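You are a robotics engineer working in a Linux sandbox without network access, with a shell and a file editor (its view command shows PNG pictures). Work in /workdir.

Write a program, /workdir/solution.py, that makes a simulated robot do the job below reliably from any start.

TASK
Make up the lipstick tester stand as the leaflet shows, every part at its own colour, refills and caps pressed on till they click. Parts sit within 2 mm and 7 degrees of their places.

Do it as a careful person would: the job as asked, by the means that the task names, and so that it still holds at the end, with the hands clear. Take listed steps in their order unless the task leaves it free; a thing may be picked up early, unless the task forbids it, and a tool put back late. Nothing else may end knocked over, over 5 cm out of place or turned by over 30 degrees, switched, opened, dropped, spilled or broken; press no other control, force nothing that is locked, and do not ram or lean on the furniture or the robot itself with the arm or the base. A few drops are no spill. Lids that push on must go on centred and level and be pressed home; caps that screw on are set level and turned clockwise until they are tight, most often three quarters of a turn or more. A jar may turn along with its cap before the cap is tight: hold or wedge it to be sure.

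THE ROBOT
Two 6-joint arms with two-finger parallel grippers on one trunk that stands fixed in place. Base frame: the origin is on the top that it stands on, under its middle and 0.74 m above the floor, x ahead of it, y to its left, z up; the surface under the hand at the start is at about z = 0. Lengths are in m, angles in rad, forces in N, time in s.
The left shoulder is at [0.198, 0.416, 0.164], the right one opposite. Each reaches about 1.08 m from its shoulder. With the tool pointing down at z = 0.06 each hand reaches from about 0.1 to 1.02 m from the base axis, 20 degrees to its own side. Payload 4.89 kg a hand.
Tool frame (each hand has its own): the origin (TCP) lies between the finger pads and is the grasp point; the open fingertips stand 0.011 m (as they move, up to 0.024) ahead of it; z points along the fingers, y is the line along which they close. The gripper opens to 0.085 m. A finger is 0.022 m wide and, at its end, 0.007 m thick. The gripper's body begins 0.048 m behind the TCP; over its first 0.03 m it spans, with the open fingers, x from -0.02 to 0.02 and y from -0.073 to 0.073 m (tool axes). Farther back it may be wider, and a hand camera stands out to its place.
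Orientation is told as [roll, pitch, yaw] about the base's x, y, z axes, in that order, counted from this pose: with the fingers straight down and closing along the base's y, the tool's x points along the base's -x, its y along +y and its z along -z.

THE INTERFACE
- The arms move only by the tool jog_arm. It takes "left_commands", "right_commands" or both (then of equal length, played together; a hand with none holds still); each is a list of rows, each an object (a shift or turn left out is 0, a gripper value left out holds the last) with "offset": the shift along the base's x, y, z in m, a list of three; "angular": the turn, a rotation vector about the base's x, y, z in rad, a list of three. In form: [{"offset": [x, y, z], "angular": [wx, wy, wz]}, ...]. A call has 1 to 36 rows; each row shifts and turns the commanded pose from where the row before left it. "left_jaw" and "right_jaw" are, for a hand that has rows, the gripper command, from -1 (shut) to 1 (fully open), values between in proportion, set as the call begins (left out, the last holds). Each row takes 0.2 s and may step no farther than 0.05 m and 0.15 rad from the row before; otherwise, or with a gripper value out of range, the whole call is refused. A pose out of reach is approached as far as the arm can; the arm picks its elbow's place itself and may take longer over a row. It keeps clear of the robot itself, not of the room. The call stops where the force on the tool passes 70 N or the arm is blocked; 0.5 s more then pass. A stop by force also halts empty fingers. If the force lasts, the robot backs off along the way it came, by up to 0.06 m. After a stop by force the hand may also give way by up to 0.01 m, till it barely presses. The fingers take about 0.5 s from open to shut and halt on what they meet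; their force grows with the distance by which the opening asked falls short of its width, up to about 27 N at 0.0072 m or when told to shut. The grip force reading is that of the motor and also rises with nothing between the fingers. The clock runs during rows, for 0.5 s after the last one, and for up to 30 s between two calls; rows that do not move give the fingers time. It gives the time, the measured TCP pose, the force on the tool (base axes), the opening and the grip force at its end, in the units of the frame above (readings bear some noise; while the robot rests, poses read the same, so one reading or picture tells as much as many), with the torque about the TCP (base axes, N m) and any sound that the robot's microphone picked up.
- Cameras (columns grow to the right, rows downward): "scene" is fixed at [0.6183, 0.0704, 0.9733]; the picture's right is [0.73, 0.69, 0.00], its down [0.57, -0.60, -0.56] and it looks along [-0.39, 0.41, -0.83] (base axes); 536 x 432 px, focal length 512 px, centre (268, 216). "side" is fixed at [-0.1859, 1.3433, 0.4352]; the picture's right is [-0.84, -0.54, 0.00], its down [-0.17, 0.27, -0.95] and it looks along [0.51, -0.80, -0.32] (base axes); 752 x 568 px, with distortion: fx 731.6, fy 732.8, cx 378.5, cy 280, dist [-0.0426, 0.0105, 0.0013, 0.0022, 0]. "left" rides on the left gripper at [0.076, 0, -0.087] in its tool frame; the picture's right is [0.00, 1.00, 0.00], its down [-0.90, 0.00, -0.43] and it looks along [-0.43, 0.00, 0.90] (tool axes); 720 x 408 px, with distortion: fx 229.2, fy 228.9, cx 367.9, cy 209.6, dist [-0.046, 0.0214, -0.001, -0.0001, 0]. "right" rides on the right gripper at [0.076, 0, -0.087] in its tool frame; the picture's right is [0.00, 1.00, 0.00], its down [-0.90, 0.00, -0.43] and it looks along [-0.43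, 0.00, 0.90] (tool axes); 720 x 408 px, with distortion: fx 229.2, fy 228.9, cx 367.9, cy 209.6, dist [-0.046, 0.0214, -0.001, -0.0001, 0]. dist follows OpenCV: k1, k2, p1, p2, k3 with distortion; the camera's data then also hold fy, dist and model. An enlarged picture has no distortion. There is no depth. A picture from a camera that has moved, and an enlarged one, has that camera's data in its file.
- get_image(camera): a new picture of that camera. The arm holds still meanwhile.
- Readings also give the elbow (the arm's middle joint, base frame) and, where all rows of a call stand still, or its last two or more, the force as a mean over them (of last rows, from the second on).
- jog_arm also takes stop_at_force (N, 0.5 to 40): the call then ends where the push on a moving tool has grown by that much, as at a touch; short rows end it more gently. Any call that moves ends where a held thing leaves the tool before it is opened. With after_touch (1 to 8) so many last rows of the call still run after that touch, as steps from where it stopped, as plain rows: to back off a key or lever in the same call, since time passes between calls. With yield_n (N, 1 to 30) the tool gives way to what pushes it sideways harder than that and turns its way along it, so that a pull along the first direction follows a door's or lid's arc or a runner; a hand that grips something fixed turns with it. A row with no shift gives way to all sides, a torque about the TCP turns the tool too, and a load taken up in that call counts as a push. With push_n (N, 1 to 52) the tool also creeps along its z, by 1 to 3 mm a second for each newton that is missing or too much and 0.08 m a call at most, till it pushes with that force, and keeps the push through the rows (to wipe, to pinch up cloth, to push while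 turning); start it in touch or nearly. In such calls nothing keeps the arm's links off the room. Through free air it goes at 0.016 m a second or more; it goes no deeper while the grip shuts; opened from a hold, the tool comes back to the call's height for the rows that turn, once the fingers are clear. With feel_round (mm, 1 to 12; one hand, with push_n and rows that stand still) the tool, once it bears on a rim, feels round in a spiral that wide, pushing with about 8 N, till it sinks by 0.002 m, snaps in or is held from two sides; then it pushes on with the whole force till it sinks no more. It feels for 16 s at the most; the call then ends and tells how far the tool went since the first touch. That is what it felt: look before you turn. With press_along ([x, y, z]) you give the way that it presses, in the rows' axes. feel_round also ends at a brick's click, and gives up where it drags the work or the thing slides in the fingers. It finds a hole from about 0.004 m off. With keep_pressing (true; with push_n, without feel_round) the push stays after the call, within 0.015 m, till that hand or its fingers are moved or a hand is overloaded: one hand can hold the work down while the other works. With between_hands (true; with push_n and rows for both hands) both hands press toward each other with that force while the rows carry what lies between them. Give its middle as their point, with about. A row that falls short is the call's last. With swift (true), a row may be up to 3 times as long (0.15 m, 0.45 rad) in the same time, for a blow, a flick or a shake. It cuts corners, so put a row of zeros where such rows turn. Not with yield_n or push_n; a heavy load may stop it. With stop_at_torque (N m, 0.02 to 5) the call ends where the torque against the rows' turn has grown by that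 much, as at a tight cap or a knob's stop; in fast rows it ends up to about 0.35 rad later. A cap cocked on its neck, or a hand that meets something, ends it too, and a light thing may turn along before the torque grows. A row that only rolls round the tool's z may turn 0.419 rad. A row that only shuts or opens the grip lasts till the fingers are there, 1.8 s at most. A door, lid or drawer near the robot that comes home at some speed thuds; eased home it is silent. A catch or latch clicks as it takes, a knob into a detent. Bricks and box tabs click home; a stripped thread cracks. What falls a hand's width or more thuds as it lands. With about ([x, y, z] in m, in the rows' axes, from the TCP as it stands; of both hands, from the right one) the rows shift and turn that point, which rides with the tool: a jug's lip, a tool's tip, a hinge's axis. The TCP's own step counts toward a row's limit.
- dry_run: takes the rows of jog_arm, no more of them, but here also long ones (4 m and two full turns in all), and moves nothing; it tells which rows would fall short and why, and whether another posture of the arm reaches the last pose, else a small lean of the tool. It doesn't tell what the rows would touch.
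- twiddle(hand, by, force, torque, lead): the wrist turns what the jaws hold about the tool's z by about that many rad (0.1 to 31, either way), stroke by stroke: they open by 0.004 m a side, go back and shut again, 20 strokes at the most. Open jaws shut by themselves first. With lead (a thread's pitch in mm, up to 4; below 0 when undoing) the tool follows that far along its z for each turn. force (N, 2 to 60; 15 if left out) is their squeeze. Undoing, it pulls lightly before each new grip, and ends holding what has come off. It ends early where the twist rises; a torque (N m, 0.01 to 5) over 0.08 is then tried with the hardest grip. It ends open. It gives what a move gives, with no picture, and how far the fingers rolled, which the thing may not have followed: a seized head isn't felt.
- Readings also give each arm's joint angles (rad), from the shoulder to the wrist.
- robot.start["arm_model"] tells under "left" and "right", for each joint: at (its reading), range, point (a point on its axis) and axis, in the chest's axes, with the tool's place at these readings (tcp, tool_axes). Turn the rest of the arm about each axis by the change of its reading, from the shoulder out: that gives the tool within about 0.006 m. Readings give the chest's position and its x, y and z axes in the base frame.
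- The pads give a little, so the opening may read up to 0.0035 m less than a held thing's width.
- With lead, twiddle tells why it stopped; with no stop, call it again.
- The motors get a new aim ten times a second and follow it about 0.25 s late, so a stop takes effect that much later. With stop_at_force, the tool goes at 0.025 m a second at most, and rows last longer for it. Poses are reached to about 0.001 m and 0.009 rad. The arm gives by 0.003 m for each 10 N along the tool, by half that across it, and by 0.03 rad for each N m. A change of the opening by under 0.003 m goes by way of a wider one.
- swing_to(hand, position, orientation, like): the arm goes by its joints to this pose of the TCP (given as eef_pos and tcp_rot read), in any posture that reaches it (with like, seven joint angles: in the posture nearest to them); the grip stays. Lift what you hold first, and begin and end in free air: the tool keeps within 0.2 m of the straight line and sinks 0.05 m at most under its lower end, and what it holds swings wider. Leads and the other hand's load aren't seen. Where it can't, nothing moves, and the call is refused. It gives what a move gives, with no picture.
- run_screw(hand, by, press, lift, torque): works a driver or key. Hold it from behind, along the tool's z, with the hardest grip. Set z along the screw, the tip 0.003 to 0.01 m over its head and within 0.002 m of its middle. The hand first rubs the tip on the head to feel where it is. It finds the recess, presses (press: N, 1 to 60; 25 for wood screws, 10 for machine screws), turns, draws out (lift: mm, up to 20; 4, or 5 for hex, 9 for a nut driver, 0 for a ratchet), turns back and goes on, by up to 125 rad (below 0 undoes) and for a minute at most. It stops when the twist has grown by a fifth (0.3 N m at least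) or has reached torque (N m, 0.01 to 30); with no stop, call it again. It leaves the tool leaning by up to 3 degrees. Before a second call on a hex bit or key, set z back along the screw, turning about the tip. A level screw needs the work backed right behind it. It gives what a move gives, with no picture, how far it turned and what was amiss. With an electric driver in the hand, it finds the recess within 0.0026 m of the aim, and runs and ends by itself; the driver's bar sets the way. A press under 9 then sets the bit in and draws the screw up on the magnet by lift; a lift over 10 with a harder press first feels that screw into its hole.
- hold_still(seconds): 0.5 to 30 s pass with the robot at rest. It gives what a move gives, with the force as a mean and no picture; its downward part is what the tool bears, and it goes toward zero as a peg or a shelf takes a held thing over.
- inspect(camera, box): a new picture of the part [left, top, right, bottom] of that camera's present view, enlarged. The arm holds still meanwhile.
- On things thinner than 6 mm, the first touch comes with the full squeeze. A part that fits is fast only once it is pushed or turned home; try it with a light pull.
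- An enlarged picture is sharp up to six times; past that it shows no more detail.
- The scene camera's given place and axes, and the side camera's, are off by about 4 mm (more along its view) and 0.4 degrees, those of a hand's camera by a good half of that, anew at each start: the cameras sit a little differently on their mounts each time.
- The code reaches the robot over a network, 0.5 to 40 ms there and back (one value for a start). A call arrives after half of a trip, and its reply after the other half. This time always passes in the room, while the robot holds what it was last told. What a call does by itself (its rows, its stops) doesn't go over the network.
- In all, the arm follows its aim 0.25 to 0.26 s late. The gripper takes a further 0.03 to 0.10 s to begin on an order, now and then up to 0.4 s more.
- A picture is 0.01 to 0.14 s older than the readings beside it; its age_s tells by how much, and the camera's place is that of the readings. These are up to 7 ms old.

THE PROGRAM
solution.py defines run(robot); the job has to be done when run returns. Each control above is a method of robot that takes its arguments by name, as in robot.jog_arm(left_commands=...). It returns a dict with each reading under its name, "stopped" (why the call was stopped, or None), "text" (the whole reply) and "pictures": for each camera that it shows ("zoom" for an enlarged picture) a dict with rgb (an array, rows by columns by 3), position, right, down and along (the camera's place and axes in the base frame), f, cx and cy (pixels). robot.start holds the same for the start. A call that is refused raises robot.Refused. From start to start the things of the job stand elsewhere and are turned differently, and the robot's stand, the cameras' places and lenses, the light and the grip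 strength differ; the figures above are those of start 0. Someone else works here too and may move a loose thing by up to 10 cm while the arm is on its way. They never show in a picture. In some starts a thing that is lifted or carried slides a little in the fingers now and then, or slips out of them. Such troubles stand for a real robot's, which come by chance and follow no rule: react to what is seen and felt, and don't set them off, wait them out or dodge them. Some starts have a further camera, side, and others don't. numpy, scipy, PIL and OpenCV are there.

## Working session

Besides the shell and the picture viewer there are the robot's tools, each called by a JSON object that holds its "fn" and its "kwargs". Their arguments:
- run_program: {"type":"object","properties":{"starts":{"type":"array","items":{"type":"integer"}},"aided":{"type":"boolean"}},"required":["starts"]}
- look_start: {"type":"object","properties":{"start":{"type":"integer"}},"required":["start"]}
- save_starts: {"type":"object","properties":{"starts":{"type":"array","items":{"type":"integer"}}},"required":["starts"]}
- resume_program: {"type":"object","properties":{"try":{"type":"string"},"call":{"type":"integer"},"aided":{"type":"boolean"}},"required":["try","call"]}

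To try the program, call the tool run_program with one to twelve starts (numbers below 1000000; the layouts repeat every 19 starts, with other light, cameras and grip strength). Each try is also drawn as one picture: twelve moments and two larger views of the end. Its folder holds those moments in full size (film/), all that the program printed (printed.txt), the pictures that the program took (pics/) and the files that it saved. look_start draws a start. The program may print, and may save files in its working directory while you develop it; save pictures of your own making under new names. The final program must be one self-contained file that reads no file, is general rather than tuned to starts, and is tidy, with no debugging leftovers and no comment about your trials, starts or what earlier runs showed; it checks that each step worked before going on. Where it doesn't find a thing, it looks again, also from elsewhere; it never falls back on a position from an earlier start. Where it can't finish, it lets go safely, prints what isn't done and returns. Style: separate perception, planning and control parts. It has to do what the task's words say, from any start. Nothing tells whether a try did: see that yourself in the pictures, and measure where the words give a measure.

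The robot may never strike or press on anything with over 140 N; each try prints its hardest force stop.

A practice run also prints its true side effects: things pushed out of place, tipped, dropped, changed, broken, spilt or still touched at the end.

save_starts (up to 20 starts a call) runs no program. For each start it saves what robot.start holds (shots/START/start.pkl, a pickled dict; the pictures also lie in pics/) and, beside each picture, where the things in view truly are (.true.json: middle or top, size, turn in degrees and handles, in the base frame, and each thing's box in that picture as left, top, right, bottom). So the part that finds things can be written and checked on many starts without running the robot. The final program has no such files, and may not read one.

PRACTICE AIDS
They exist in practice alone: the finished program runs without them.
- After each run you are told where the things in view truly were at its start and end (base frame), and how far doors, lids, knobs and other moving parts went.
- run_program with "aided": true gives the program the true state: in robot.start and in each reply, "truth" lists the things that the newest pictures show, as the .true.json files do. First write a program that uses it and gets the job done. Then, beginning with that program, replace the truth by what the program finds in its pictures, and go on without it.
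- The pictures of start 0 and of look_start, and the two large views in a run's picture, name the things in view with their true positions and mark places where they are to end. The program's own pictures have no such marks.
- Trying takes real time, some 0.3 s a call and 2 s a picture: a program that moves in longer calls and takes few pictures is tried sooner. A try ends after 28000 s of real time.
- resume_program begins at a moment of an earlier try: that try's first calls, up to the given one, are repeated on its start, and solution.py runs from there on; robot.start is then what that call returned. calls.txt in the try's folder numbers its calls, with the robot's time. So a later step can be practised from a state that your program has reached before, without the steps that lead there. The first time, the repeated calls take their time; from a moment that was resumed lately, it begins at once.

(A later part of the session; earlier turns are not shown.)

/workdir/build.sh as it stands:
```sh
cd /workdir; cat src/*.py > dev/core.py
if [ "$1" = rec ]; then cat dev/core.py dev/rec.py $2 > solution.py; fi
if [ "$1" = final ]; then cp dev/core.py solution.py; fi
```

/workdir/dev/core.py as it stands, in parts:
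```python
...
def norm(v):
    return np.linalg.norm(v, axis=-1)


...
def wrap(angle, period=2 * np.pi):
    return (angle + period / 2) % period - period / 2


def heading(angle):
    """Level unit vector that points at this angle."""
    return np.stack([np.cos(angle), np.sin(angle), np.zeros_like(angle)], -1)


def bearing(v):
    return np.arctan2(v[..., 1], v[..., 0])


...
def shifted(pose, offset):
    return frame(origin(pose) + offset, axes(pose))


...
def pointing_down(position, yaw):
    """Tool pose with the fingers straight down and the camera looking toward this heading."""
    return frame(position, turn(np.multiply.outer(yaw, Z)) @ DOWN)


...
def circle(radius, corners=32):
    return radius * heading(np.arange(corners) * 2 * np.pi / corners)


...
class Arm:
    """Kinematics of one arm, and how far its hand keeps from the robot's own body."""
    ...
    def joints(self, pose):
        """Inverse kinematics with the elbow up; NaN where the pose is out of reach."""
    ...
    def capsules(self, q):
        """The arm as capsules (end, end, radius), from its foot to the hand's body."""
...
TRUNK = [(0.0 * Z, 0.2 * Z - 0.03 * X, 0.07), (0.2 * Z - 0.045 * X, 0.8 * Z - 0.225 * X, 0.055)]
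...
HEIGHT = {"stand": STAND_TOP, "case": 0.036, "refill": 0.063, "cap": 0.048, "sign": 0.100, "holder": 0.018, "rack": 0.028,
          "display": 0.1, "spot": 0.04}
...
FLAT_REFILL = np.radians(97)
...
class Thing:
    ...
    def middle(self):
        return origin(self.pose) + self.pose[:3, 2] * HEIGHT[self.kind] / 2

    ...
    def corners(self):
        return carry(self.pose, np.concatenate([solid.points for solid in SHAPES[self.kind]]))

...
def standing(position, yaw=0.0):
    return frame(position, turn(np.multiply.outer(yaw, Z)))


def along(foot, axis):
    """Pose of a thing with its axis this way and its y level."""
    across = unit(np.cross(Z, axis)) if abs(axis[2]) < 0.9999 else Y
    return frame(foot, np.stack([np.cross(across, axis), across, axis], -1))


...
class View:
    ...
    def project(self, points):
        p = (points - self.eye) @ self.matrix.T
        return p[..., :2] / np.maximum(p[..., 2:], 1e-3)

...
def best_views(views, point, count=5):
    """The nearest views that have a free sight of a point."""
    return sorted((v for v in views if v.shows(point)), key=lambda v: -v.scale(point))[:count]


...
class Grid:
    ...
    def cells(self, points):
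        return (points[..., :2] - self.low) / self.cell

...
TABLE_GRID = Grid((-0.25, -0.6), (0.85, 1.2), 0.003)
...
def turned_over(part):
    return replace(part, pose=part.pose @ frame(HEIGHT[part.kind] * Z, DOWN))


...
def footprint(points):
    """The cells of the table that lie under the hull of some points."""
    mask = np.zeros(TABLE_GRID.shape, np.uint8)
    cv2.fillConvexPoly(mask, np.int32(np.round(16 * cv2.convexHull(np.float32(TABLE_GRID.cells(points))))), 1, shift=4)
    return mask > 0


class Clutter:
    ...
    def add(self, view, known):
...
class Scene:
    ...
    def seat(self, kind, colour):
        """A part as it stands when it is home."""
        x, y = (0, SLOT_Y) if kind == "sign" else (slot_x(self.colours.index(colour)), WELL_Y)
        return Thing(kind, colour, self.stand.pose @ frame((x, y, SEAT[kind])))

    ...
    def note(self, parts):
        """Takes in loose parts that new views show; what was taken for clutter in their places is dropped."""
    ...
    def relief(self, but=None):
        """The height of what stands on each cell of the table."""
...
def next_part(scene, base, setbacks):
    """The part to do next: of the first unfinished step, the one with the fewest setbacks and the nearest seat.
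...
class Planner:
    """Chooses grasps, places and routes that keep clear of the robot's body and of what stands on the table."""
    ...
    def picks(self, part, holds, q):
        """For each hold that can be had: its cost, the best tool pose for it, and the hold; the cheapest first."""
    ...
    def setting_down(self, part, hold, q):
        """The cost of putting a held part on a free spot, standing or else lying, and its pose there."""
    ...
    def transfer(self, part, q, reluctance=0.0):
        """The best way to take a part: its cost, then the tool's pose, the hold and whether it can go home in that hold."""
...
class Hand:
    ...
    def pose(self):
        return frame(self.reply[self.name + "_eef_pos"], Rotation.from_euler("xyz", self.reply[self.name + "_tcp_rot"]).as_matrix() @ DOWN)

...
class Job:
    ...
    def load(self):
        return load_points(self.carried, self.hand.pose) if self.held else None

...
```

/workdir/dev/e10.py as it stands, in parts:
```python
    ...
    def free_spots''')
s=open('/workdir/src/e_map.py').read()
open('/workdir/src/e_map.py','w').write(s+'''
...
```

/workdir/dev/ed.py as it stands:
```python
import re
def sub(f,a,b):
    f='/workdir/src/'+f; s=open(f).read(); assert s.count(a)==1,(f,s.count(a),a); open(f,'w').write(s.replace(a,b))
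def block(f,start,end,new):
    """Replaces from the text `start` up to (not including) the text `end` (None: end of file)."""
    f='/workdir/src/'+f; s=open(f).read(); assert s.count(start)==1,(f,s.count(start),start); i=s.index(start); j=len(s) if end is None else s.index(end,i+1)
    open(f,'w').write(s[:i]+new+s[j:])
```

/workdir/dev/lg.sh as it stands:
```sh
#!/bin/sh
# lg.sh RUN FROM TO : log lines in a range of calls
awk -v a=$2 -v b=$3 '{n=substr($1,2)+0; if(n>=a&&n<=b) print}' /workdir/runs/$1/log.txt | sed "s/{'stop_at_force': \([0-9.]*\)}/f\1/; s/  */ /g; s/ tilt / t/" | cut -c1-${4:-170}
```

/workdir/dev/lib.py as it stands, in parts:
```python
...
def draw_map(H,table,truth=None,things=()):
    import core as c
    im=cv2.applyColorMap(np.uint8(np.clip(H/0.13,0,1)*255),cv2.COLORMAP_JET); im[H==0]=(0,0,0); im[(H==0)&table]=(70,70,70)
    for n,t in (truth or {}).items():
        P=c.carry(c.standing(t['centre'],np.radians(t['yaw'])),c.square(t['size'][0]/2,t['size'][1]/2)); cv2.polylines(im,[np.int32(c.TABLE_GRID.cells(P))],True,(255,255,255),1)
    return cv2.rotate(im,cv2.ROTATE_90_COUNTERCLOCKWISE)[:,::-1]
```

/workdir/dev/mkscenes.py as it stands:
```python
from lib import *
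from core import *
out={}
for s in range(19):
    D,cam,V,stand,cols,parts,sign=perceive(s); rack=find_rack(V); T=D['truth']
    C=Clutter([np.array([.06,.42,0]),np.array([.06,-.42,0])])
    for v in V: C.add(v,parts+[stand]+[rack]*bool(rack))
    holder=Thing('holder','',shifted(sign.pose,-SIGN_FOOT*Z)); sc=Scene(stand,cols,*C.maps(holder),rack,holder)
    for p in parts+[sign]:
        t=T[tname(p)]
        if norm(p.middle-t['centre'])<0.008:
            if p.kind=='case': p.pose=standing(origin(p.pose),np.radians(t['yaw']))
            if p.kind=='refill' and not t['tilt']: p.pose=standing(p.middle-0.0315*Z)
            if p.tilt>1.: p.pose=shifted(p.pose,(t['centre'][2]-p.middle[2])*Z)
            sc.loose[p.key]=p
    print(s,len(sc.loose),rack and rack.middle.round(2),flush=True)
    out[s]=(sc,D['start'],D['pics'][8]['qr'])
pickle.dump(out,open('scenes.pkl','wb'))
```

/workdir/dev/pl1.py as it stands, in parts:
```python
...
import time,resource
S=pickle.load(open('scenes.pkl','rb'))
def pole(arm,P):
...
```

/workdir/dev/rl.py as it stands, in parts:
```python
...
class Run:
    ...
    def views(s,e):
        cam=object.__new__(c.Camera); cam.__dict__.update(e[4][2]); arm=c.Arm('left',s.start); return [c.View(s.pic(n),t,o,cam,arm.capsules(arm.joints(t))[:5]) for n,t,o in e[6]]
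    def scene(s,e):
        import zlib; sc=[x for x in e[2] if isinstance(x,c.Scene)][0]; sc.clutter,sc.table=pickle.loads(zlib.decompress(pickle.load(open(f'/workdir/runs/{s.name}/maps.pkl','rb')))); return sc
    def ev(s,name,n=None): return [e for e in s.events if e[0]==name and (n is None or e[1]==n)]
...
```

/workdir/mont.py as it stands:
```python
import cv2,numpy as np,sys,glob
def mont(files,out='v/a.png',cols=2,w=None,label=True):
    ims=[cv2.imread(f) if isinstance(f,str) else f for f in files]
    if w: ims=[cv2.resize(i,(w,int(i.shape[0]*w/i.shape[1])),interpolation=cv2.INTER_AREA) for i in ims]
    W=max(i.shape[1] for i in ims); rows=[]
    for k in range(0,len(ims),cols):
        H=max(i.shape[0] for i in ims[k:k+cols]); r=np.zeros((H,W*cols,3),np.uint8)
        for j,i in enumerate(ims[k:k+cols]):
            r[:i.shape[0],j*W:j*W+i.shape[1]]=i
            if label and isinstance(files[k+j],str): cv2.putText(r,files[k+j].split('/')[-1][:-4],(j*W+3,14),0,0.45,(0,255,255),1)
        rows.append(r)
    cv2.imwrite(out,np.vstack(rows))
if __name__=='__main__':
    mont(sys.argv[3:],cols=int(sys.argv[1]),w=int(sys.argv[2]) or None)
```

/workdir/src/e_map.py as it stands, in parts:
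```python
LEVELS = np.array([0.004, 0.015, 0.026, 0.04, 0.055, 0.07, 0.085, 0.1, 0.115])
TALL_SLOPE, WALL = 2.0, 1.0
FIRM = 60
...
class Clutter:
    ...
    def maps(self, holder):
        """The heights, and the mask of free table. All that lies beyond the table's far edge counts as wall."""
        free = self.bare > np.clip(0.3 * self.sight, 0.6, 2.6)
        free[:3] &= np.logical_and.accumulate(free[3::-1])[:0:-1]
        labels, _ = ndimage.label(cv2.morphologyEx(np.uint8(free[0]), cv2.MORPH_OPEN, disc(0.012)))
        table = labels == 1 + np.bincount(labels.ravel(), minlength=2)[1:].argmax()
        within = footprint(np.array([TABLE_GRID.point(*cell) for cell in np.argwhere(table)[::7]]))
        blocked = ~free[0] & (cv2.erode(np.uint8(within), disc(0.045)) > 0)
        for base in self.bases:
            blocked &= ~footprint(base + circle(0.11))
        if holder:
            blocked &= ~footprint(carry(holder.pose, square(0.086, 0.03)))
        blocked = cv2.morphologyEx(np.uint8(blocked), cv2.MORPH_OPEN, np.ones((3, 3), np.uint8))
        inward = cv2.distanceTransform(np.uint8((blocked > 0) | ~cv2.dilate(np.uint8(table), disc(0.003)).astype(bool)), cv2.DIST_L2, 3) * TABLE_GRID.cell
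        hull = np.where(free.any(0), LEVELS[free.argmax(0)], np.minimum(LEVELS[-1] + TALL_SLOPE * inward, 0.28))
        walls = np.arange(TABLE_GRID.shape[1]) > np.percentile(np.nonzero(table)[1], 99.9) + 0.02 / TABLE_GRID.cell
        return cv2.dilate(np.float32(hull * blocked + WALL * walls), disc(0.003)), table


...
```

```bash
cd /workdir/dev && cat > ev.sh <<'E'
#!/bin/sh
# ev.sh RUN FROM TO : the main events only
sh /workdir/dev/lg.sh $1 $2 $3 ${4:-210} | grep -E 'DROP|TROUBLE|find_parts|find_sign|leads|transfer|bring_home|set_down|see_loose|see_gripped|see_seated|feel_round $|leant|slide' | sed 's/bring_home/>>/; s/ a([^)]*)//'
E
sh ev.sh 015_start21 44 200;  sh ev.sh 015_start21 268 292
```

```text
#45 62s see_gripped red case s0.97 d(0.8 0.1 0.0) err (1.2 -0.4 0.0) t0/0
#49 69s DROP red case 13 44 (0.290 0.749 0.162)
#49 69s TROUBLE the part is not in the fingers
#49 69s >> [('case', 'red')]
#57 84s find_parts orange case 0.84 err (0.7 -0.7 0.0) t0/0; pink case 0.76 err (0.1 0.1 0.0) tilt 0/0; pink cap 0.71 err (0.1 -0.0 0.0) tilt 0/0; red cap 0.69 err (0.4 0.1 0.0) tilt 0/0; purple cap 0.66 err (0
#57 84s leads (0.287 0.696) (0.081 0.916) (0.676 0.870) (0.566 0.609) (0.556 0.461) | true [([0.286, 0.695, 0.037], 90)]
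#63 102s find_parts orange cap 0.73 err (0.0 0.3 0.0) t0/0; orange case 0.56 err (0.0 1.2 0.0) tilt 0/0; purple case 0.33 err (-2.6 0.3 0.0) tilt 0/0; red case 0.30 err (0.5 0.5 0.0) tilt 90/90
#70 123s find_parts 
#104 173s find_parts pink case 0.79 err (0.1 -0.4 0.0) t0/0; orange case 0.76 err (0.4 -0.5 0.0) tilt 0/0; pink cap 0.71 err (-0.4 0.3 0.0) tilt 0/0; orange refill 0.70 err (-0.3 1.1 0.5) tilt 0/0; red refill 0
#110 198s see_seated 3 None
#110 198s leads (0.017 -0.075) (0.568 0.608) (0.557 0.461) (0.718 0.528) (0.581 0.026) | true [([0.286, 0.695, 0.037], 90)]
#116 208s find_parts 
#116 208s find_parts pink case 0.79 err (0.1 -0.4 0.0) t0/0; orange case 0.76 err (0.4 -0.5 0.0) tilt 0/0; pink cap 0.71 err (-0.4 0.3 0.0) tilt 0/0; orange refill 0.70 err (-0.3 1.1 0.5) tilt 0/0; red refill 0
#116 208s transfer c4.5 lean 50 doubt 0.4 direct True
#119 223s see_loose red case s0.95 d(0.5 0.4 0.0) err (0.9 0.8 0.0) t90/90
#124 228s see_gripped red case s0.74 d(1.4 -3.6 -0.4) err (0.8 -2.9 -0.4) t90/90
#128 237s DROP red case 17 27 (0.202 0.613 0.140)
#128 237s TROUBLE the part is not in the fingers
#128 237s >> [('case', 'red')]
#136 254s find_parts orange case 0.88 err (0.5 -0.2 0.0) t0/0; pink case 0.76 err (0.7 1.0 0.0) tilt 0/0; pink cap 0.71 err (0.8 -0.1 0.0) tilt 0/0; purple cap 0.69 err (1.1 0.7 0.0) tilt 0/0; red cap 0.68 err 
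#136 254s transfer c4.2 lean 50 doubt 0.4 direct True
#139 262s see_loose red case s0.90 d(0.7 -0.2 0.0) err (1.4 0.2 0.0) t90/90
#144 267s see_gripped red case s0.61 d(0.3 0.0 -0.1) err (1.8 0.7 -0.1) t90/90
#146 275s TROUBLE the part is not in the fingers
#146 275s >> [('case', 'orange')]
#146 275s transfer c1.7 lean 0 doubt 0.0 direct True
#149 280s see_loose orange case s0.97 d(0.2 0.4 0.0) err (0.7 0.2 0.0) t0/0
#154 286s see_gripped orange case s0.97 d(-0.2 0.5 -0.0) err (0.4 0.8 -0.0) t0/1
#162 300s feel_round 
#168 310s see_seated 1 orange case s0.96 d(0.2 0.3 0.6) err (0.2 0.2 0.6) t0/0
#168 310s >> [('case', 'pink')]
#168 310s transfer c1.0 lean 0 doubt 0.0 direct True
#171 316s see_loose pink case s0.91 d(-0.8 -0.4 0.0) err (-0.2 0.6 0.0) t0/0
#176 322s see_gripped pink case s0.80 d(-0.7 0.1 -0.1) err (0.2 1.7 -0.1) t0/0
#188 341s see_seated 1 pink case s0.91 d(0.0 -0.4 0.2) err (0.2 0.0 0.2) t0/0
#188 341s >> [('case', 'purple')]
#188 341s transfer c0.5 lean 0 doubt 0.0 direct True
#191 345s see_loose purple case s0.57 d(-0.6 0.3 0.0) err (0.4 0.9 0.0) t0/0
#196 352s see_gripped purple case s0.65 d(0.1 0.6 -0.1) err (0.3 1.0 -0.1) t0/0
#269 479s see_gripped orange refill s0.74 d(-0.5 -0.2 0.0) err (-1.0 0.1 0.5) t0/0
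#273 485s DROP orange refill 7 22 (0.274 0.397 0.162)
#273 485s TROUBLE the part is not in the fingers
#273 485s >> [('refill', 'orange')]
#281 505s find_parts orange refill 0.74 err (0.4 0.1 0.4) t97/98; pink refill 0.72 err (-0.6 -0.3 0.5) tilt 0/0; pink cap 0.70 err (1.1 1.5 0.0) tilt 0/0; purple refill 0.69 err (0.6 -0.2 0.5) tilt 0/0; purple 
#281 505s transfer cinf
#281 505s TROUBLE there is no way to take the part
#281 505s >> [('refill', 'orange')]
#289 531s find_parts pink refill 0.74 err (0.2 0.4 0.5) t0/0; orange refill 0.73 err (0.1 0.1 0.4) tilt 97/98; purple refill 0.33 err (-4.6 -14.5 11.2) tilt 62/0; purple cap 0.29 err (-92.1 -302.3 0.0) tilt 0/0
#289 531s transfer cinf
#289 531s TROUBLE there is no way to take the part
#289 531s >> [('refill', 'pink')]
#289 531s transfer c0.9 lean 10 doubt 0.0 direct True
#292 540s see_loose pink refill s0.84 d(-0.5 -0.4 0.0) err (-0.4 -0.0 0.5) t0/0
```

```bash
cd /workdir/dev && sh ev.sh 015_start28 44 380
```

```text
#45 62s see_gripped purple case s0.87 d(0.1 0.2 0.1) err (0.8 1.3 0.1) t0/0
#49 68s DROP purple case 9 24 (0.336 0.739 0.152)
#49 68s TROUBLE the part is not in the fingers
#49 68s >> [('case', 'purple')]
#57 84s find_parts orange case 0.89 err (0.6 -0.1 0.0) t0/0; orange refill 0.80 err (-0.1 -0.4 0.5) tilt 0/0; purple refill 0.78 err (-0.5 -0.6 0.5) tilt 0/0; red case 0.71 err (-1.2 -0.9 0.0) tilt 0/0; purple 
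#57 84s leads (0.356 0.595) (0.140 0.906) (0.076 0.916) (-0.045 0.915) (0.478 -0.097) (0.360 0.061) | true [([0.356, 0.596, 0.011], 90)]
#63 101s find_parts orange case 0.79 err (0.5 0.5 0.0) t0/0; purple case 0.28 err (-0.2 -0.4 0.0) tilt 90/90
#69 119s find_parts 
#76 138s find_parts 
#110 188s find_parts orange case 0.79 err (0.0 0.2 0.0) t0/0; orange refill 0.74 err (-0.2 -0.2 0.5) tilt 0/0; red case 0.70 err (-0.1 -0.5 0.0) tilt 0/0; red refill 0.70 err (-0.7 0.2 0.5) tilt 0/0; pink case 
#116 213s see_seated 3 None
#116 213s leads (0.519 0.573) (0.514 0.410) (0.806 0.599) (0.022 -0.075) | true [([0.356, 0.596, 0.011], 90)]
#116 213s find_parts orange case 0.79 err (0.0 0.2 0.0) t0/0; orange refill 0.74 err (-0.2 -0.2 0.5) tilt 0/0; red case 0.70 err (-0.1 -0.5 0.0) tilt 0/0; red refill 0.70 err (-0.7 0.2 0.5) tilt 0/0; pink case 
#116 213s transfer c19.8 lean -84 doubt 0.5 direct False
#119 229s see_loose purple case s0.69 d(0.3 0.1 0.0) err (-0.0 -0.1 0.0) t90/90
#124 234s see_gripped purple case s0.68 d(-0.0 -0.2 -0.1) err (0.4 0.1 -0.1) t90/90
#125 236s set_down 
#128 240s DROP purple case 7 18 (0.367 0.669 0.146)
#128 240s TROUBLE the part is not in the fingers
#128 240s >> [('case', 'purple')]
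#136 260s find_parts orange case 0.82 err (0.2 -0.1 0.0) t0/0; orange refill 0.81 err (-0.6 -1.3 0.5) tilt 0/0; purple refill 0.76 err (-0.7 -1.4 0.5) tilt 0/0; orange cap 0.73 err (-0.2 0.1 0.0) tilt 0/0; pink
#136 260s leads (0.363 0.635) (0.149 0.104) (0.066 0.331) | true [([0.363, 0.634, 0.011], 90)]
#142 276s find_parts orange case 0.77 err (0.4 0.4 0.0) t0/0; purple case 0.25 err (-0.1 0.0 0.0) tilt 90/90
#148 295s find_parts 
#154 312s find_parts 
#188 365s find_parts orange case 0.80 err (0.1 0.2 0.0) t0/0; orange refill 0.74 err (-0.1 -0.4 0.5) tilt 0/0; red case 0.72 err (0.0 -0.4 0.0) tilt 0/0; red refill 0.70 err (-0.6 0.1 0.5) tilt 0/0; pink case 0
#194 392s see_seated 3 None
#194 392s leads (0.022 -0.070) | true [([0.363, 0.634, 0.011], 90)]
#200 403s find_parts 
#200 403s find_parts orange case 0.80 err (0.1 0.2 0.0) t0/0; orange refill 0.74 err (-0.1 -0.4 0.5) tilt 0/0; red case 0.72 err (0.0 -0.4 0.0) tilt 0/0; red refill 0.70 err (-0.6 0.1 0.5) tilt 0/0; pink case 0
#200 403s transfer c26.4 lean -92 doubt 0.0 direct False
#203 419s see_loose purple case s0.63 d(0.1 0.1 0.0) err (-0.1 0.3 0.0) t90/90
#208 426s see_gripped purple case s0.85 d(0.1 0.0 0.1) err (-0.3 -0.2 0.1) t90/90
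#209 427s set_down 
#216 439s >> [('case', 'purple')]
#216 439s transfer c27.0 lean 75 doubt 1.0 direct False
#220 451s see_loose purple case s0.69 d(-0.0 1.0 0.0) err (-0.0 0.0 0.0) t90/90
#225 457s see_gripped purple case s0.74 d(-0.1 -0.2 -0.1) err (-0.1 -0.1 -0.1) t90/90
#226 458s set_down 
#233 473s >> [('case', 'purple')]
#233 473s transfer c1.5 lean -20 doubt 0.0 direct True
#236 481s see_loose purple case s0.73 d(-0.2 -0.0 0.0) err (-0.2 -0.0 0.0) t0/180
#241 487s see_gripped purple case s0.82 d(-0.5 1.1 -0.1) err (-0.6 1.1 -0.1) t0/180
#249 502s feel_round 
#255 511s see_seated 1 purple case s0.83 d(0.4 0.2 -0.4) err (-0.3 -0.4 -0.4) t0/180
#255 511s >> [('case', 'pink')]
#255 511s transfer c2.3 lean -10 doubt 0.0 direct True
#258 518s see_loose pink case s0.82 d(0.4 0.5 0.0) err (-0.2 0.4 0.0) t0/0
#263 524s see_gripped pink case s0.95 d(0.6 0.5 0.2) err (0.3 1.0 0.2) t0/0
#267 533s DROP pink case 23 28 (0.254 0.533 0.147)
#267 533s TROUBLE the part is not in the fingers
#267 533s >> [('case', 'pink')]
#275 546s find_parts orange case 0.93 err (0.2 0.2 0.0) t0/0; orange refill 0.83 err (-0.3 -0.7 0.5) tilt 0/0; purple refill 0.76 err (-0.5 -0.9 0.5) tilt 0/0; purple cap 0.66 err (-0.4 -0.1 0.0) tilt 0/0; pink
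#281 566s see_seated 3 None
#281 566s leads (0.296 0.533) (0.009 0.325) (0.077 0.132) (0.219 0.092) (0.644 0.859) (-0.024 0.463) | true [([0.297, 0.534, 0.034], 116)]
#287 582s find_parts 
#293 596s find_parts 
#299 612s find_parts 
#334 667s find_parts orange case 0.80 err (0.1 0.1 0.0) t0/0; orange refill 0.75 err (-0.3 -0.3 0.5) tilt 0/0; red case 0.71 err (-0.1 -0.6 0.0) tilt 0/0; red refill 0.68 err (-0.5 0.1 0.5) tilt 0/0; purple ref
#340 692s see_seated 3 None
#340 692s leads (0.515 0.508) (0.513 0.442) (0.540 0.598) (0.522 0.764) | true [([0.297, 0.534, 0.034], 116)]
#340 692s find_parts orange case 0.80 err (0.1 0.1 0.0) t0/0; orange refill 0.75 err (-0.3 -0.3 0.5) tilt 0/0; red case 0.71 err (-0.1 -0.6 0.0) tilt 0/0; red refill 0.68 err (-0.5 0.1 0.5) tilt 0/0; purple ref
#340 692s transfer c19.1 lean 92 doubt 0.0 direct False
#343 706s see_loose pink case s0.54 d(-1.6 0.5 0.0) err (-0.7 -0.1 3.0) t90/116
#348 712s see_gripped pink case s0.85 d(-2.1 -0.5 0.4) err (-1.7 -0.1 3.4) t63/114
#349 715s set_down 
#352 721s DROP pink case 17 28 (0.371 0.707 0.161)
#352 721s TROUBLE the part is not in the fingers
#352 721s >> [('case', 'pink')]
#360 744s find_parts orange case 0.82 err (0.3 0.1 0.0) t0/0; red case 0.79 err (-1.0 -0.7 0.0) tilt 0/0; orange cap 0.72 err (-0.2 -0.2 0.0) tilt 0/0; red cap 0.71 err (-0.6 -0.2 0.0) tilt 0/0; purple cap 0.62
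#360 744s leads (0.461 0.771) (0.049 0.825) (0.523 0.764) (0.528 0.658) (0.134 0.436) | true [([0.461, 0.771, 0.011], 90)]
#366 762s find_parts orange case 0.88 err (-0.1 -0.7 0.0) t0/0; pink case 0.44 err (0.7 0.6 0.0) tilt 90/90
#366 762s transfer cinf
#366 762s TROUBLE there is no way to take the part
#366 762s >> [('case', 'orange')]
#366 762s transfer c2.1 lean -20 doubt 0.0 direct True
#369 771s see_loose orange case s0.96 d(1.5 0.8 0.0) err (1.5 0.1 0.0) t0/0
#374 777s see_gripped orange case s0.89 d(0.2 -0.1 0.2) err (1.6 -0.1 0.2) t0/0
#378 785s DROP orange case 19 23 (0.299 0.533 0.148)
#378 785s TROUBLE the part is not in the fingers
#378 785s >> [('case', 'orange')]
```

```bash
cd /workdir/dev && sh ev.sh 015_start22 66 700 130 | grep -v 'see_gripped\|see_loose [a-z]' | sed 's/find_parts.*/find_parts/' | awk '{ $2=""; print }' | cut -c1-125
```

```text
#71  DROP pink case 10 15 (0.192 0.667 0.147)
#71  TROUBLE the part is not in the fingers
#71  >> [('case', 'pink')]
#79  find_parts
#79  transfer c1.6 lean 0 doubt 0.0 direct True
#91  DROP pink case 19 21 (0.190 0.667 0.134)
#91  TROUBLE the part is not in the fingers
#91  >> [('case', 'pink')]
#99  find_parts
#105  see_seated 3 None
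#105  leads (0.188 0.662) (-0.004 0.863) (0.041 0.301) (0.208 0.114) (0.367 -0.006) (0.285 -0.068) | true [([0.191, 0.662, 0.
#111  find_parts
#117  find_parts
#124  find_parts
#158  find_parts
#164  see_seated 3 None
#164  leads (0.560 0.550) (0.548 0.507) (0.548 0.408) (0.552 0.350) | true [([0.191, 0.662, 0.033], 46)]
#164  find_parts
#164  transfer c4.8 lean 50 doubt 0.4 direct True
#168  transfer c3.7 lean 50 doubt 0.4 direct True
#170  see_loose None
#170  TROUBLE the part is not where it was
#170  >> [('case', 'orange')]
#170  transfer c2.7 lean -10 doubt 0.0 direct True
#182  DROP orange case 12 26 (0.326 0.743 0.163)
#182  TROUBLE the part is not in the fingers
#182  >> [('case', 'orange')]
#190  find_parts
#190  transfer c3.9 lean 50 doubt 0.4 direct True
#203  DROP orange case 6 31 (0.380 0.605 0.139)
#203  TROUBLE the part is not in the fingers
#203  >> [('case', 'orange')]
#212  find_parts
#212  leads (0.416 0.582) (0.089 0.812) (0.000 0.341) | true [([0.415, 0.581, 0.011], 90)]
#218  find_parts
#218  transfer c3.4 lean 50 doubt 0.4 direct True
#243  see_seated 1 orange case s0.74 d(-0.1 -0.2 -1.7) err (0.0 -0.5 -1.7) t0/180
#243  >> [('case', 'red')]
#243  transfer c0.7 lean 0 doubt 0.0 direct True
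#255  DROP red case 8 19 (0.347 0.628 0.148)
#255  TROUBLE the part is not in the fingers
#255  >> [('case', 'red')]
#263  find_parts
#263  transfer c0.8 lean 0 doubt 0.0 direct True
#279  feel_round
#285  see_seated 1 red case s0.95 d(-0.5 0.3 0.7) err (-0.2 -0.3 0.7) t0/0
#285  >> [('case', 'pink')]
#294  find_parts
#300  see_seated 3 None
#300  leads (0.192 0.660) (-0.003 0.886) (0.025 0.310) (0.157 0.169) (0.137 0.420) | true [([0.191, 0.661, 0.033], 46)]
#306  find_parts
#312  find_parts
#319  find_parts
#353  find_parts
#359  see_seated 3 None
#359  leads (0.174 0.747) (0.694 0.608) (0.548 0.507) (0.548 0.412) (0.552 0.350) | true [([0.191, 0.661, 0.033], 46)]
#365  find_parts
#365  find_parts
#365  transfer c19.8 lean 92 doubt 1.0 direct False
#374  set_down
#380  >> [('case', 'pink')]
#380  transfer c4.9 lean 50 doubt 0.4 direct True
#383  transfer c4.8 lean 50 doubt 0.4 direct True
#403  feel_round
#409  see_seated 1 pink case s0.85 d(-0.3 -0.6 -1.1) err (-0.4 0.1 -1.1) t0/0
#409  >> [('refill', 'purple')]
#409  transfer c1.5 lean 30 doubt 0.0 direct True
#421  DROP purple refill 7 16 (0.233 0.470 0.166)
#421  TROUBLE the part is not in the fingers
#421  >> [('refill', 'purple')]
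#429  find_parts
#429  leads (0.173 0.359) (-0.002 0.343) (0.054 0.683) (0.066 0.194) (0.360 0.053) (0.594 0.730) | true [([0.173, 0.359, 0.01
#435  find_parts
#435  transfer cinf
#435  TROUBLE there is no way to take the part
#435  >> [('refill', 'purple')]
#443  find_parts
#443  transfer cinf
#443  TROUBLE there is no way to take the part
#443  >> [('refill', 'pink')]
#443  transfer c0.9 lean 0 doubt 0.0 direct True
#463  see_seated 1 pink refill s0.91 d(0.0 0.4 -0.9) err (-0.4 -0.3 -0.4) t0/0
#463  >> [('refill', 'orange')]
#463  transfer c3.1 lean 40 doubt 0.0 direct True
#475  DROP orange refill 13 22 (0.224 0.611 0.167)
#475  TROUBLE the part is not in the fingers
#475  >> [('refill', 'orange')]
#483  find_parts
#483  transfer c8.1 lean 52 doubt 1.1 direct False
#492  set_down
#499  >> [('refill', 'orange')]
#499  transfer c0.7 lean 10 doubt 0.0 direct True
#511  DROP orange refill 11 25 (0.286 0.635 0.160)
#511  TROUBLE the part is not in the fingers
#511  >> [('refill', 'orange')]
#519  find_parts
#519  transfer c7.6 lean 76 doubt 0.7 direct True
#540  feel_round
#555  feel_round
#558  set_down
#571  see_seated 3 orange case s0.84 d(-0.5 -0.5 -0.4) err (-0.3 0.6 -0.4) t0/180
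#571  see_seated 3 purple case s0.66 d(0.0 0.1 -0.0) err (-0.8 -0.3 -0.0) t0/0
#571  see_seated 3 red case s0.79 d(-0.7 0.6 0.5) err (-1.0 0.5 0.5) t0/0
#571  see_seated 3 pink refill s0.74 d(-0.2 0.1 -0.7) err (-0.6 -0.5 -0.2) t0/0
#571  TROUBLE the part does not go in
#571  >> [('refill', 'red')]
#571  transfer c1.3 lean 10 doubt 0.0 direct True
#583  DROP red refill 16 24 (0.265 0.667 0.167)
#583  TROUBLE the part is not in the fingers
#583  >> [('refill', 'red')]
#591  find_parts
#591  transfer c4.2 lean 60 doubt 1.0 direct True
#603  DROP red refill 23 26 (0.169 0.755 0.146)
#603  TROUBLE the part is not in the fingers
#603  >> [('refill', 'red')]
#611  find_parts
#626  see_seated 1 red refill s0.89 d(-0.0 -0.1 0.7) err (-0.9 -0.6 1.2) t0/0
#626  >> [('refill', 'purple')]
#634  find_parts
#634  transfer cinf
#634  TROUBLE there is no way to take the part
#634  >> [('refill', 'purple')]
#642  find_parts
#642  transfer cinf
#642  TROUBLE there is no way to take the part
#642  >> [('refill', 'purple')]
#650  find_parts
#650  transfer cinf
#650  TROUBLE there is no way to take the part
#650  >> [('refill', 'orange')]
#658  find_parts
#658  transfer c0.4 lean 0 doubt 0.0 direct True
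#674  feel_round
#684  feel_round
#687  set_down
#700  see_seated 3 orange case s0.69 d(-0.5 -0.6 -0.6) err (-0.2 0.6 -0.6) t0/180
#700  see_seated 3 purple case s0.67 d(0.7 0.2 -0.1) err (-0.2 -0.1 -0.1) t0/0
#700  see_seated 3 pink refill s0.80 d(-0.2 0.3 -0.5) err (-0.4 -0.2 0.0) t0/0
#700  see_seated 3 red refill s0.81 d(0.3 0.2 0.0) err (-0.8 0.3 0.5) t0/0
#700  TROUBLE the part does not go in
#700  >> [('refill', 'orange')]
```

```bash
cd /workdir/dev && cat > pk.py <<'E'
from rl import *
from core import *
from lib import draw_map
def setup(name,n,key):
    R=Run(name); e=[e for e in R.ev('find_parts') if e[1]<=n][-1]; sc=R.scene(e); sc.searched=[]; sc.note([p for p in e[3] if p.score>.5 or p.key==key])
    arm,rarm=Arm('left',R.start),Arm('right',R.start); others=TRUNK+rarm.capsules(np.array([0.5,0,1.05,2.62,np.pi/2,0.6]))
    return R,sc,arm,Planner(arm,others,sc,key),arm.joints(e[6][-1][1])
if __name__=='__main__':
  ims=[]
  for name,n,key in (('015_start21',281,('refill','orange')),('015_start28',366,('case','pink')),('015_start22',435,('refill','purple'))):
    R,sc,arm,P,q=setup(name,n,key); p=sc.loose[key]; print(p.name,p.middle,p.pose[:3,2],p.corners[:,2].min())
    for h in (usual_holds,awkward_holds):
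        pk=P.picks(p,h(p),q); print(len(pk),[(round(c,1),H.lean) for c,_,H in pk[:5]])
    im=draw_map(P.heights,sc.table); x,y=TABLE_GRID.cells(p.middle); im=np.ascontiguousarray(im); 
    H=P.heights.copy(); H[footprint(p.corners)]=.06; im=draw_map(H,sc.table); ims.append(np.ascontiguousarray(im)[:,:380])
  mont(ims,'/workdir/v/a.png',3,w=430)
E
python3 pk.py
```

```text
orange refill [0.3164 0.3481 0.0094] [ 0.9364 -0.3292 -0.1219] 0.0
0 []
0 []
pink case [0.4617 0.7716 0.011 ] [0.7633 0.6461 0.    ] 0.0
0 []
0 []
purple refill [0.173  0.3589 0.0094] [-0.5695 -0.8129 -0.1219] 0.0
0 []
0 []
```

View /workdir/v/a.png

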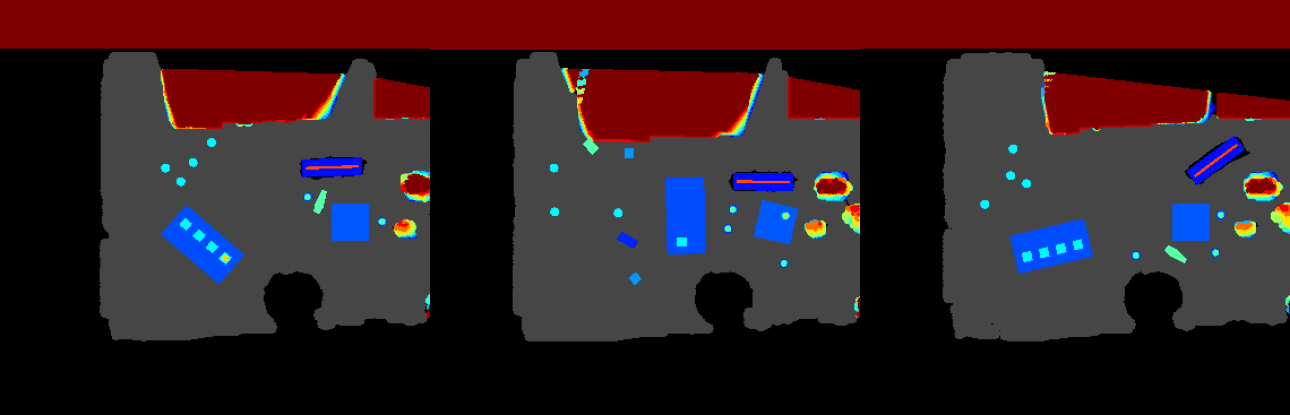

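```bash
cd /workdir/dev && python3 - <<'E'
import json,glob
for s in (0,1,9,12):
  for f in glob.glob(f'/workdir/shots/{s}/pics/*.true.json'):
    for t in json.load(open(f))['things']:
        if 'leaflet' in t['name']: print(s,t['centre'],t['size'],t['yaw'],t['tilt'],t.get('foot_top_z'))
E
python3 - <<'E'
import sys; sys.path.insert(0,'/workdir/dev')
from rl import *
from core import *
# leaflet corners from two ring views of layout 9
R=Run('015_start28'); e=R.ev('find_parts')[0]; V=R.views(e)
ims=[]
for v in best_views(V,np.array([.53,.8,.05]),2):
    im=np.ascontiguousarray(v.rgb[...,::-1])
    for slope,col in ((1.7,(0,255,0)),(2.1,(0,0,255)),(2.6,(255,0,0))):
        P=np.array([(0.488+z/slope+.004,0.583+.21,z) for z in np.linspace(0,.266,15)])
        for p in v.project(P): cv2.circle(im,tuple(np.int32(p)),2,col,-1)
    ims.append(im)
mont(ims,'/workdir/v/a.png',2,w=640)
E
```

```text
0 [0.639, -0.025, 0.133] [0.42, 0.193, 0.265] -90.0 0 [0.0, 0.265]
0 [0.639, -0.025, 0.133] [0.42, 0.193, 0.265] -90.0 0 [0.0, 0.265]
0 [0.639, -0.025, 0.133] [0.42, 0.193, 0.265] -90.0 0 [0.0, 0.265]
0 [0.639, -0.025, 0.133] [0.42, 0.193, 0.265] -90.0 0 [0.0, 0.265]
1 [0.639, -0.475, 0.133] [0.42, 0.193, 0.265] -90.0 0 [0.0, 0.265]
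1 [0.639, -0.475, 0.133] [0.42, 0.193, 0.265] -90.0 0 [0.0, 0.265]
1 [0.639, -0.475, 0.133] [0.42, 0.193, 0.265] -90.0 0 [0.0, 0.265]
1 [0.639, -0.475, 0.133] [0.42, 0.193, 0.265] -90.0 0 [0.0, 0.265]
9 [0.639, 0.025, 0.133] [0.42, 0.193, 0.265] -90.0 0 [0.0, 0.265]
9 [0.639, 0.025, 0.133] [0.42, 0.193, 0.265] -90.0 0 [0.0, 0.265]
9 [0.639, 0.025, 0.133] [0.42, 0.193, 0.265] -90.0 0 [0.0, 0.265]
9 [0.639, 0.025, 0.133] [0.42, 0.193, 0.265] -90.0 0 [0.0, 0.265]
```

View /workdir/v/a.png

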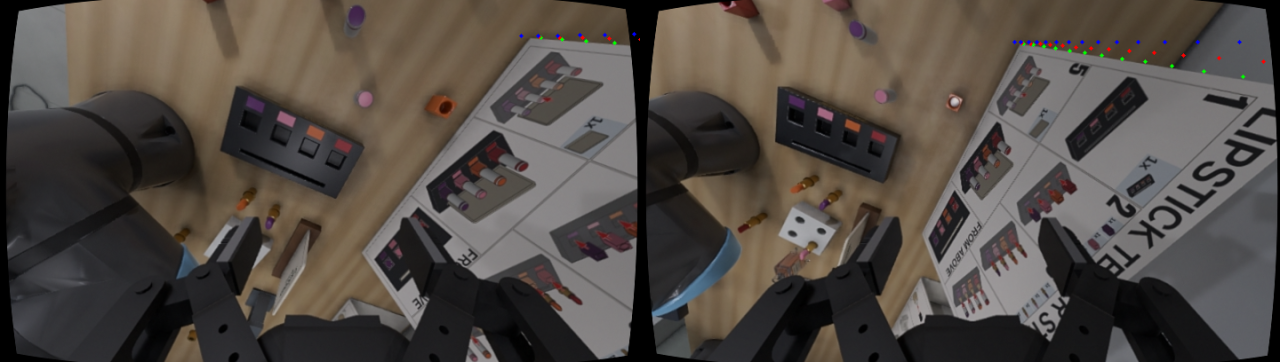

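```bash
cd /workdir/dev && cat > db.py <<'E'
# drop benchmark for the planner
from lib import *
from core import *
import time,copy
S=pickle.load(open('scenes.pkl','rb'))
def sample(i):
    rng=np.random.default_rng(i); s=i%19; sc0,start,_=S[s]; sc=replace(sc0,loose=dict(sc0.loose),seated=set()); arm,rarm=Arm('left',start),Arm('right',start)
    others=TRUNK+rarm.capsules(np.array([0.5,0,1.05,2.62,np.pi/2,0.6]))
    for _ in range(rng.integers(0,12)):
        k=next_part(sc,arm.base,Counter()); sc.loose.pop(k); sc.seated.add(k)
    k=next_part(sc,arm.base,Counter()); p=sc.loose[k]; H=sc.relief(k); kind=k[0]
    while 1:
        a,b=(p.middle-arm.base)[:2],(sc.seat(*k).middle-arm.base)[:2]; t=np.clip(rng.uniform(-.15,1.15),0,1)
        m=arm.base*(1,1,0)+max(.2,(1-t)*norm(a)+t*norm(b))*heading((1-t)*bearing(a)+t*bearing(b))+np.r_[rng.normal(0,.06,2),0]; way=heading(rng.uniform(0,6.283)); u=rng.random()
        if kind=='refill': way=np.sin(FLAT_REFILL)*way+np.cos(FLAT_REFILL)*Z
        n=replace(p,pose=along(m-HEIGHT[kind]/2*way,way))
        if kind!='refill' and u<.25: n=replace(p,pose=standing(m,rng.uniform(0,6.3))); n=turned_over(n) if u<.1 else n
        n.pose=shifted(n.pose,-n.corners[:,2].min()*Z); f=footprint(n.corners)
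        if not H[f].any() and sc.table[f].all() and norm((n.corners-arm.base)[:,:2]).min()>.093 and m[0]>0: break
    sc.loose[k]=n
    return sc,arm,others,k
def solve_(i):
    sc,arm,others,k=sample(i); cur=arm.joints(pointing_down(np.array([.36,.42,.24]),0.)); p0=sc.loose[k]; o=[]; t0=time.time()
    for rep in range(5):
        p=sc.loose[k]; P=Planner(arm,others,sc,k); c,b=P.transfer(p,cur,8*rep)
        if b is None:
            bl=blocker(arm,others,sc,p,cur) if 'blocker' in globals() else None
            if bl: o.append('CLEAR'); sc.loose.pop(bl); continue
            o.append('NONE'); break
        if b[2]: o.append('c%.0f'%c); break
        g=P.setting_down(p,b[1].pose,cur)[1]; sc.loose[k]=replace(p,pose=g); o.append('c%.0f %s'%(c,'stand' if g[2,2]>.5 else 'lay'))
    else: o.append('LOOP')
    return o,p0,arm,time.time()-t0
if __name__=='__main__':
    ids=range(*map(int,sys.argv[1:4])) if len(sys.argv)==4 else eval(sys.argv[1]); n=Counter(); T=0
    for i in ids:
        o,p,arm,t=solve_(i); T=max(T,t); n[o[-1] if o[-1] in('NONE','LOOP') else 'clear' if 'CLEAR' in o else len(o)]+=1
        if o[-1] in('NONE','LOOP'): d=p.middle-arm.base; print(i,p.kind,p.middle[:2].round(2),'r%.2f'%norm(d[:2]),'t%.0f'%np.degrees(p.tilt),'dir%.0f'%np.degrees(wrap(bearing(p.pose[:3,2])-bearing(d))),o,flush=True)
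    print(dict(n),'worst %.0fs'%T)
E
export OMP_NUM_THREADS=1; time (python3 db.py 0 160 2 > o1.txt &  python3 db.py 1 160 2 > o2.txt; wait); cat o1.txt o2.txt
```

```text
Traceback (most recent call last):
  File "/workdir/dev/db.py", line 37, in <module>
    o,p,arm,t=solve_(i); T=max(T,t); n[o[-1] if o[-1] in('NONE','LOOP') else 'clear' if 'CLEAR' in o else len(o)]+=1
              ~~~~~~^^^
  File "/workdir/dev/db.py", line 23, in solve_
    sc,arm,others,k=sample(i); cur=arm.joints(pointing_down(np.array([.36,.42,.24]),0.)); p0=sc.loose[k]; o=[]; t0=time.time()
                    ~~~~~~^^^
  File "/workdir/dev/db.py", line 7, in sample
    rng=np.random.default_rng(i); s=i%19; sc0,start,_=S[s]; sc=replace(sc0,loose=dict(sc0.loose),seated=set()); arm,rarm=Arm('left',start),Arm('right',start)
                                                               ~~~~~~~^^^^^^^^^^^^^^^^^^^^^^^^^^^^^^^^^^^^^^^^
AttributeError: 'Scene' object has no attribute 'searched'
Traceback (most recent call last):
  File "/workdir/dev/db.py", line 37, in <module>
    o,p,arm,t=solve_(i); T=max(T,t); n[o[-1] if o[-1] in('NONE','LOOP') else 'clear' if 'CLEAR' in o else len(o)]+=1
              ~~~~~~^^^
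  File "/workdir/dev/db.py", line 23, in solve_
    sc,arm,others,k=sample(i); cur=arm.joints(pointing_down(np.array([.36,.42,.24]),0.)); p0=sc.loose[k]; o=[]; t0=time.time()
                    ~~~~~~^^^
  File "/workdir/dev/db.py", line 7, in sample
    rng=np.random.default_rng(i); s=i%19; sc0,start,_=S[s]; sc=replace(sc0,loose=dict(sc0.loose),seated=set()); arm,rarm=Arm('left',start),Arm('right',start)
                                                               ~~~~~~~^^^^^^^^^^^^^^^^^^^^^^^^^^^^^^^^^^^^^^^^
AttributeError: 'Scene' object has no attribute 'searched'

real	0m0.554s
user	0m0.895s
sys	0m0.113s
```

```bash
cd /workdir/dev && sed -i 's/sc0,start,_=S\[s\]; sc=/sc0,start,_=S[s]; sc0.searched=[]; sc=/' db.py; export OMP_NUM_THREADS=1; time (python3 db.py 0 160 2 > o1.txt &  python3 db.py 1 160 2 > o2.txt; wait); cat o1.txt o2.txt
```

```text
0 cap [0.47 0.66] r0.48 t90 dir-98 ['NONE']
14 case [0.2  0.79] r0.40 t90 dir74 ['NONE']
20 cap [0.41 0.34] r0.36 t180 dir14 ['NONE']
38 case [0.36 0.82] r0.50 t180 dir-53 ['NONE']
74 case [0.38 0.61] r0.37 t90 dir172 ['NONE']
84 refill [0.43 0.34] r0.38 t97 dir-71 ['NONE']
88 refill [0.16 0.36] r0.12 t97 dir50 ['NONE']
90 refill [0.34 0.55] r0.31 t97 dir-134 ['NONE']
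94 case [0.12 0.57] r0.16 t90 dir103 ['NONE']
102 refill [0.31 0.48] r0.26 t97 dir-126 ['c19 lay', 'c27 lay', 'c35 lay', 'c43 lay', 'c51 lay', 'LOOP']
104 cap [0.32 0.59] r0.31 t90 dir141 ['NONE']
108 case [0.41 0.55] r0.38 t180 dir-21 ['NONE']
110 refill [0.37 0.64] r0.38 t97 dir51 ['c21 lay', 'c26 lay', 'c34 lay', 'c42 lay', 'c50 lay', 'LOOP']
128 cap [0.38 0.66] r0.40 t90 dir2 ['c27 lay', 'c27 lay', 'c34 lay', 'c42 lay', 'c50 lay', 'LOOP']
134 cap [0.36 0.14] r0.41 t180 dir44 ['NONE']
144 case [0.29 0.53] r0.26 t180 dir-26 ['NONE']
150 refill [0.17 0.48] r0.12 t97 dir-140 ['NONE']
154 case [0.33 0.71] r0.39 t90 dir-100 ['NONE']
156 cap [0.35 0.68] r0.39 t180 dir-42 ['NONE']
{'NONE': 16, 1: 39, 2: 21, 'LOOP': 3, 3: 1} worst 18s
9 refill [0.2  0.36] r0.15 t97 dir-80 ['NONE']
29 cap [0.23 0.8 ] r0.42 t180 dir-66 ['NONE']
31 refill [0.21 0.2 ] r0.27 t97 dir-61 ['NONE']
49 case [0.34 0.54] r0.31 t180 dir-23 ['NONE']
69 case [0.36 0.51] r0.31 t90 dir155 ['c18 lay', 'c26 lay', 'c34 lay', 'c42 lay', 'c50 lay', 'LOOP']
71 cap [0.32 0.8 ] r0.46 t180 dir-55 ['NONE']
85 cap [0.45 0.6 ] r0.43 t90 dir49 ['NONE']
87 refill [0.31 0.78] r0.44 t97 dir100 ['c21 lay', 'c27 lay', 'c34 lay', 'c42 lay', 'c50 lay', 'LOOP']
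91 cap [0.11 0.61] r0.20 t90 dir-134 ['NONE']
93 cap [0.38 0.78] r0.48 t180 dir-48 ['NONE']
99 cap [0.28 0.67] r0.33 t90 dir172 ['NONE']
107 case [0.32 0.8 ] r0.46 t180 dir-56 ['NONE']
109 refill [0.26 0.39] r0.20 t97 dir8 ['NONE']
119 refill [0.16 0.09] r0.35 t97 dir-14 ['NONE']
125 refill [0.32 0.56] r0.30 t97 dir7 ['NONE']
127 refill [0.28 0.44] r0.22 t97 dir110 ['c20 lay', 'c26 lay', 'c34 lay', 'c42 lay', 'c50 lay', 'LOOP']
{1: 42, 'NONE': 13, 2: 21, 'LOOP': 3, 3: 1} worst 18s
real	2m48.416s
user	5m27.261s
sys	0m4.233s
```

```bash
cd /workdir/dev && python3 - <<'E'
from ed import *
sub('e_map.py','''        walls = np.arange''','''        labels, _ = ndimage.label(blocked)
        board = (blocked > 0) & (np.bincount(labels.ravel())[labels] * TABLE_GRID.cell ** 2 > BOARD_AREA)
        front = ndimage.grey_closing(np.where(board.any(1), board.argmax(1), board.shape[1]), 41)
        behind = (np.arange(board.shape[1]) - front[:, None]) * TABLE_GRID.cell
        hull = np.where(board & (behind > -0.007), np.minimum(hull, 0.015 + TALL_SLOPE * behind), hull)
        walls = np.arange''')
sub('e_map.py','TALL_SLOPE, WALL = 2.0, 1.0','TALL_SLOPE, BOARD_AREA, WALL = 2.0, 0.035, 1.0')
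sub('e_map.py','''        """The heights, and the mask of free table. All that lies beyond the table's far edge counts as wall."""''','''        """The heights, and the mask of free table.

        A large patch of clutter is a leaflet's board, which leans back; all beyond the table's far edge counts as wall.
        """''')
E
cd .. && sh build.sh && cd dev && export OMP_NUM_THREADS=1 && python3 mkscenes.py | tr '\n' ';' ; cat > t1.py <<'E'
from db import *
ims=[]
for s in (0,1,4,9,12,16):
    sc=S[s][0]; H=sc.relief()*.46; ims.append(np.ascontiguousarray(draw_map(H,sc.table))[:,:600])
mont(ims,'/workdir/v/a.png',3,w=430)
for i in (38,29):
    sc,arm,others,k=sample(i); p=sc.loose[k]; P=Planner(arm,others,sc,k); cur=arm.joints(pointing_down(np.array([.36,.42,.24]),0.))
    print(p.tilt,p.pose, p.corners[:,2].min())
    for h in (usual_holds,awkward_holds):
        pk=P.picks(p,h(p),cur); print(len(pk),[(round(c,1),H.lean,P.setting_down(p,H.pose,cur)[0]) for c,_,H in pk[:5]])
E
python3 t1.py
```

```text
0 13 [0.26 0.27 0.01];1 13 [ 0.22 -0.22  0.01];2 13 [0.26 0.27 0.01];3 13 [0.26 0.32 0.01];4 13 [0.24 0.38 0.01];5 13 [ 0.27 -0.22  0.01];6 13 [0.27 0.35 0.01];7 13 [0.26 0.32 0.01];8 13 [0.25 0.32 0.01];9 13 [0.26 0.28 0.01];10 13 [0.28 0.28 0.01];11 13 [0.26 0.32 0.01];12 13 [0.26 0.32 0.01];13 13 [0.16 0.29 0.01];14 13 [0.26 0.32 0.01];15 13 [0.17 0.3  0.01];16 13 [0.26 0.36 0.01];17 13 [0.27 0.22 0.01];18 13 [0.28 0.38 0.01];3.141592653589793 [[-0.5216  0.8532  0.      0.3649]
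 [ 0.8532  0.5216  0.      0.8183]
 [ 0.      0.     -1.      0.036 ]
 [ 0.      0.      0.      1.    ]] 0.0
0 []
16 [(np.float64(2.3), -144, np.float64(inf)), (np.float64(2.4), -136, np.float64(inf)), (np.float64(2.6), -128, np.float64(inf)), (np.float64(2.7), -120, np.float64(inf)), (np.float64(2.7), 144, np.float64(inf))]
3.141592653589793 [[ 0.7897 -0.6135  0.      0.2344]
 [-0.6135 -0.7897  0.      0.8034]
 [ 0.      0.     -1.      0.048 ]
 [ 0.      0.      0.      1.    ]] 0.0
0 []
34 [(np.float64(1.8), -144, np.float64(inf)), (np.float64(1.8), -144, np.float64(inf)), (np.float64(1.9), -136, np.float64(inf)), (np.float64(1.9), -136, np.float64(inf)), (np.float64(2.0), -128, np.float64(inf))]
```

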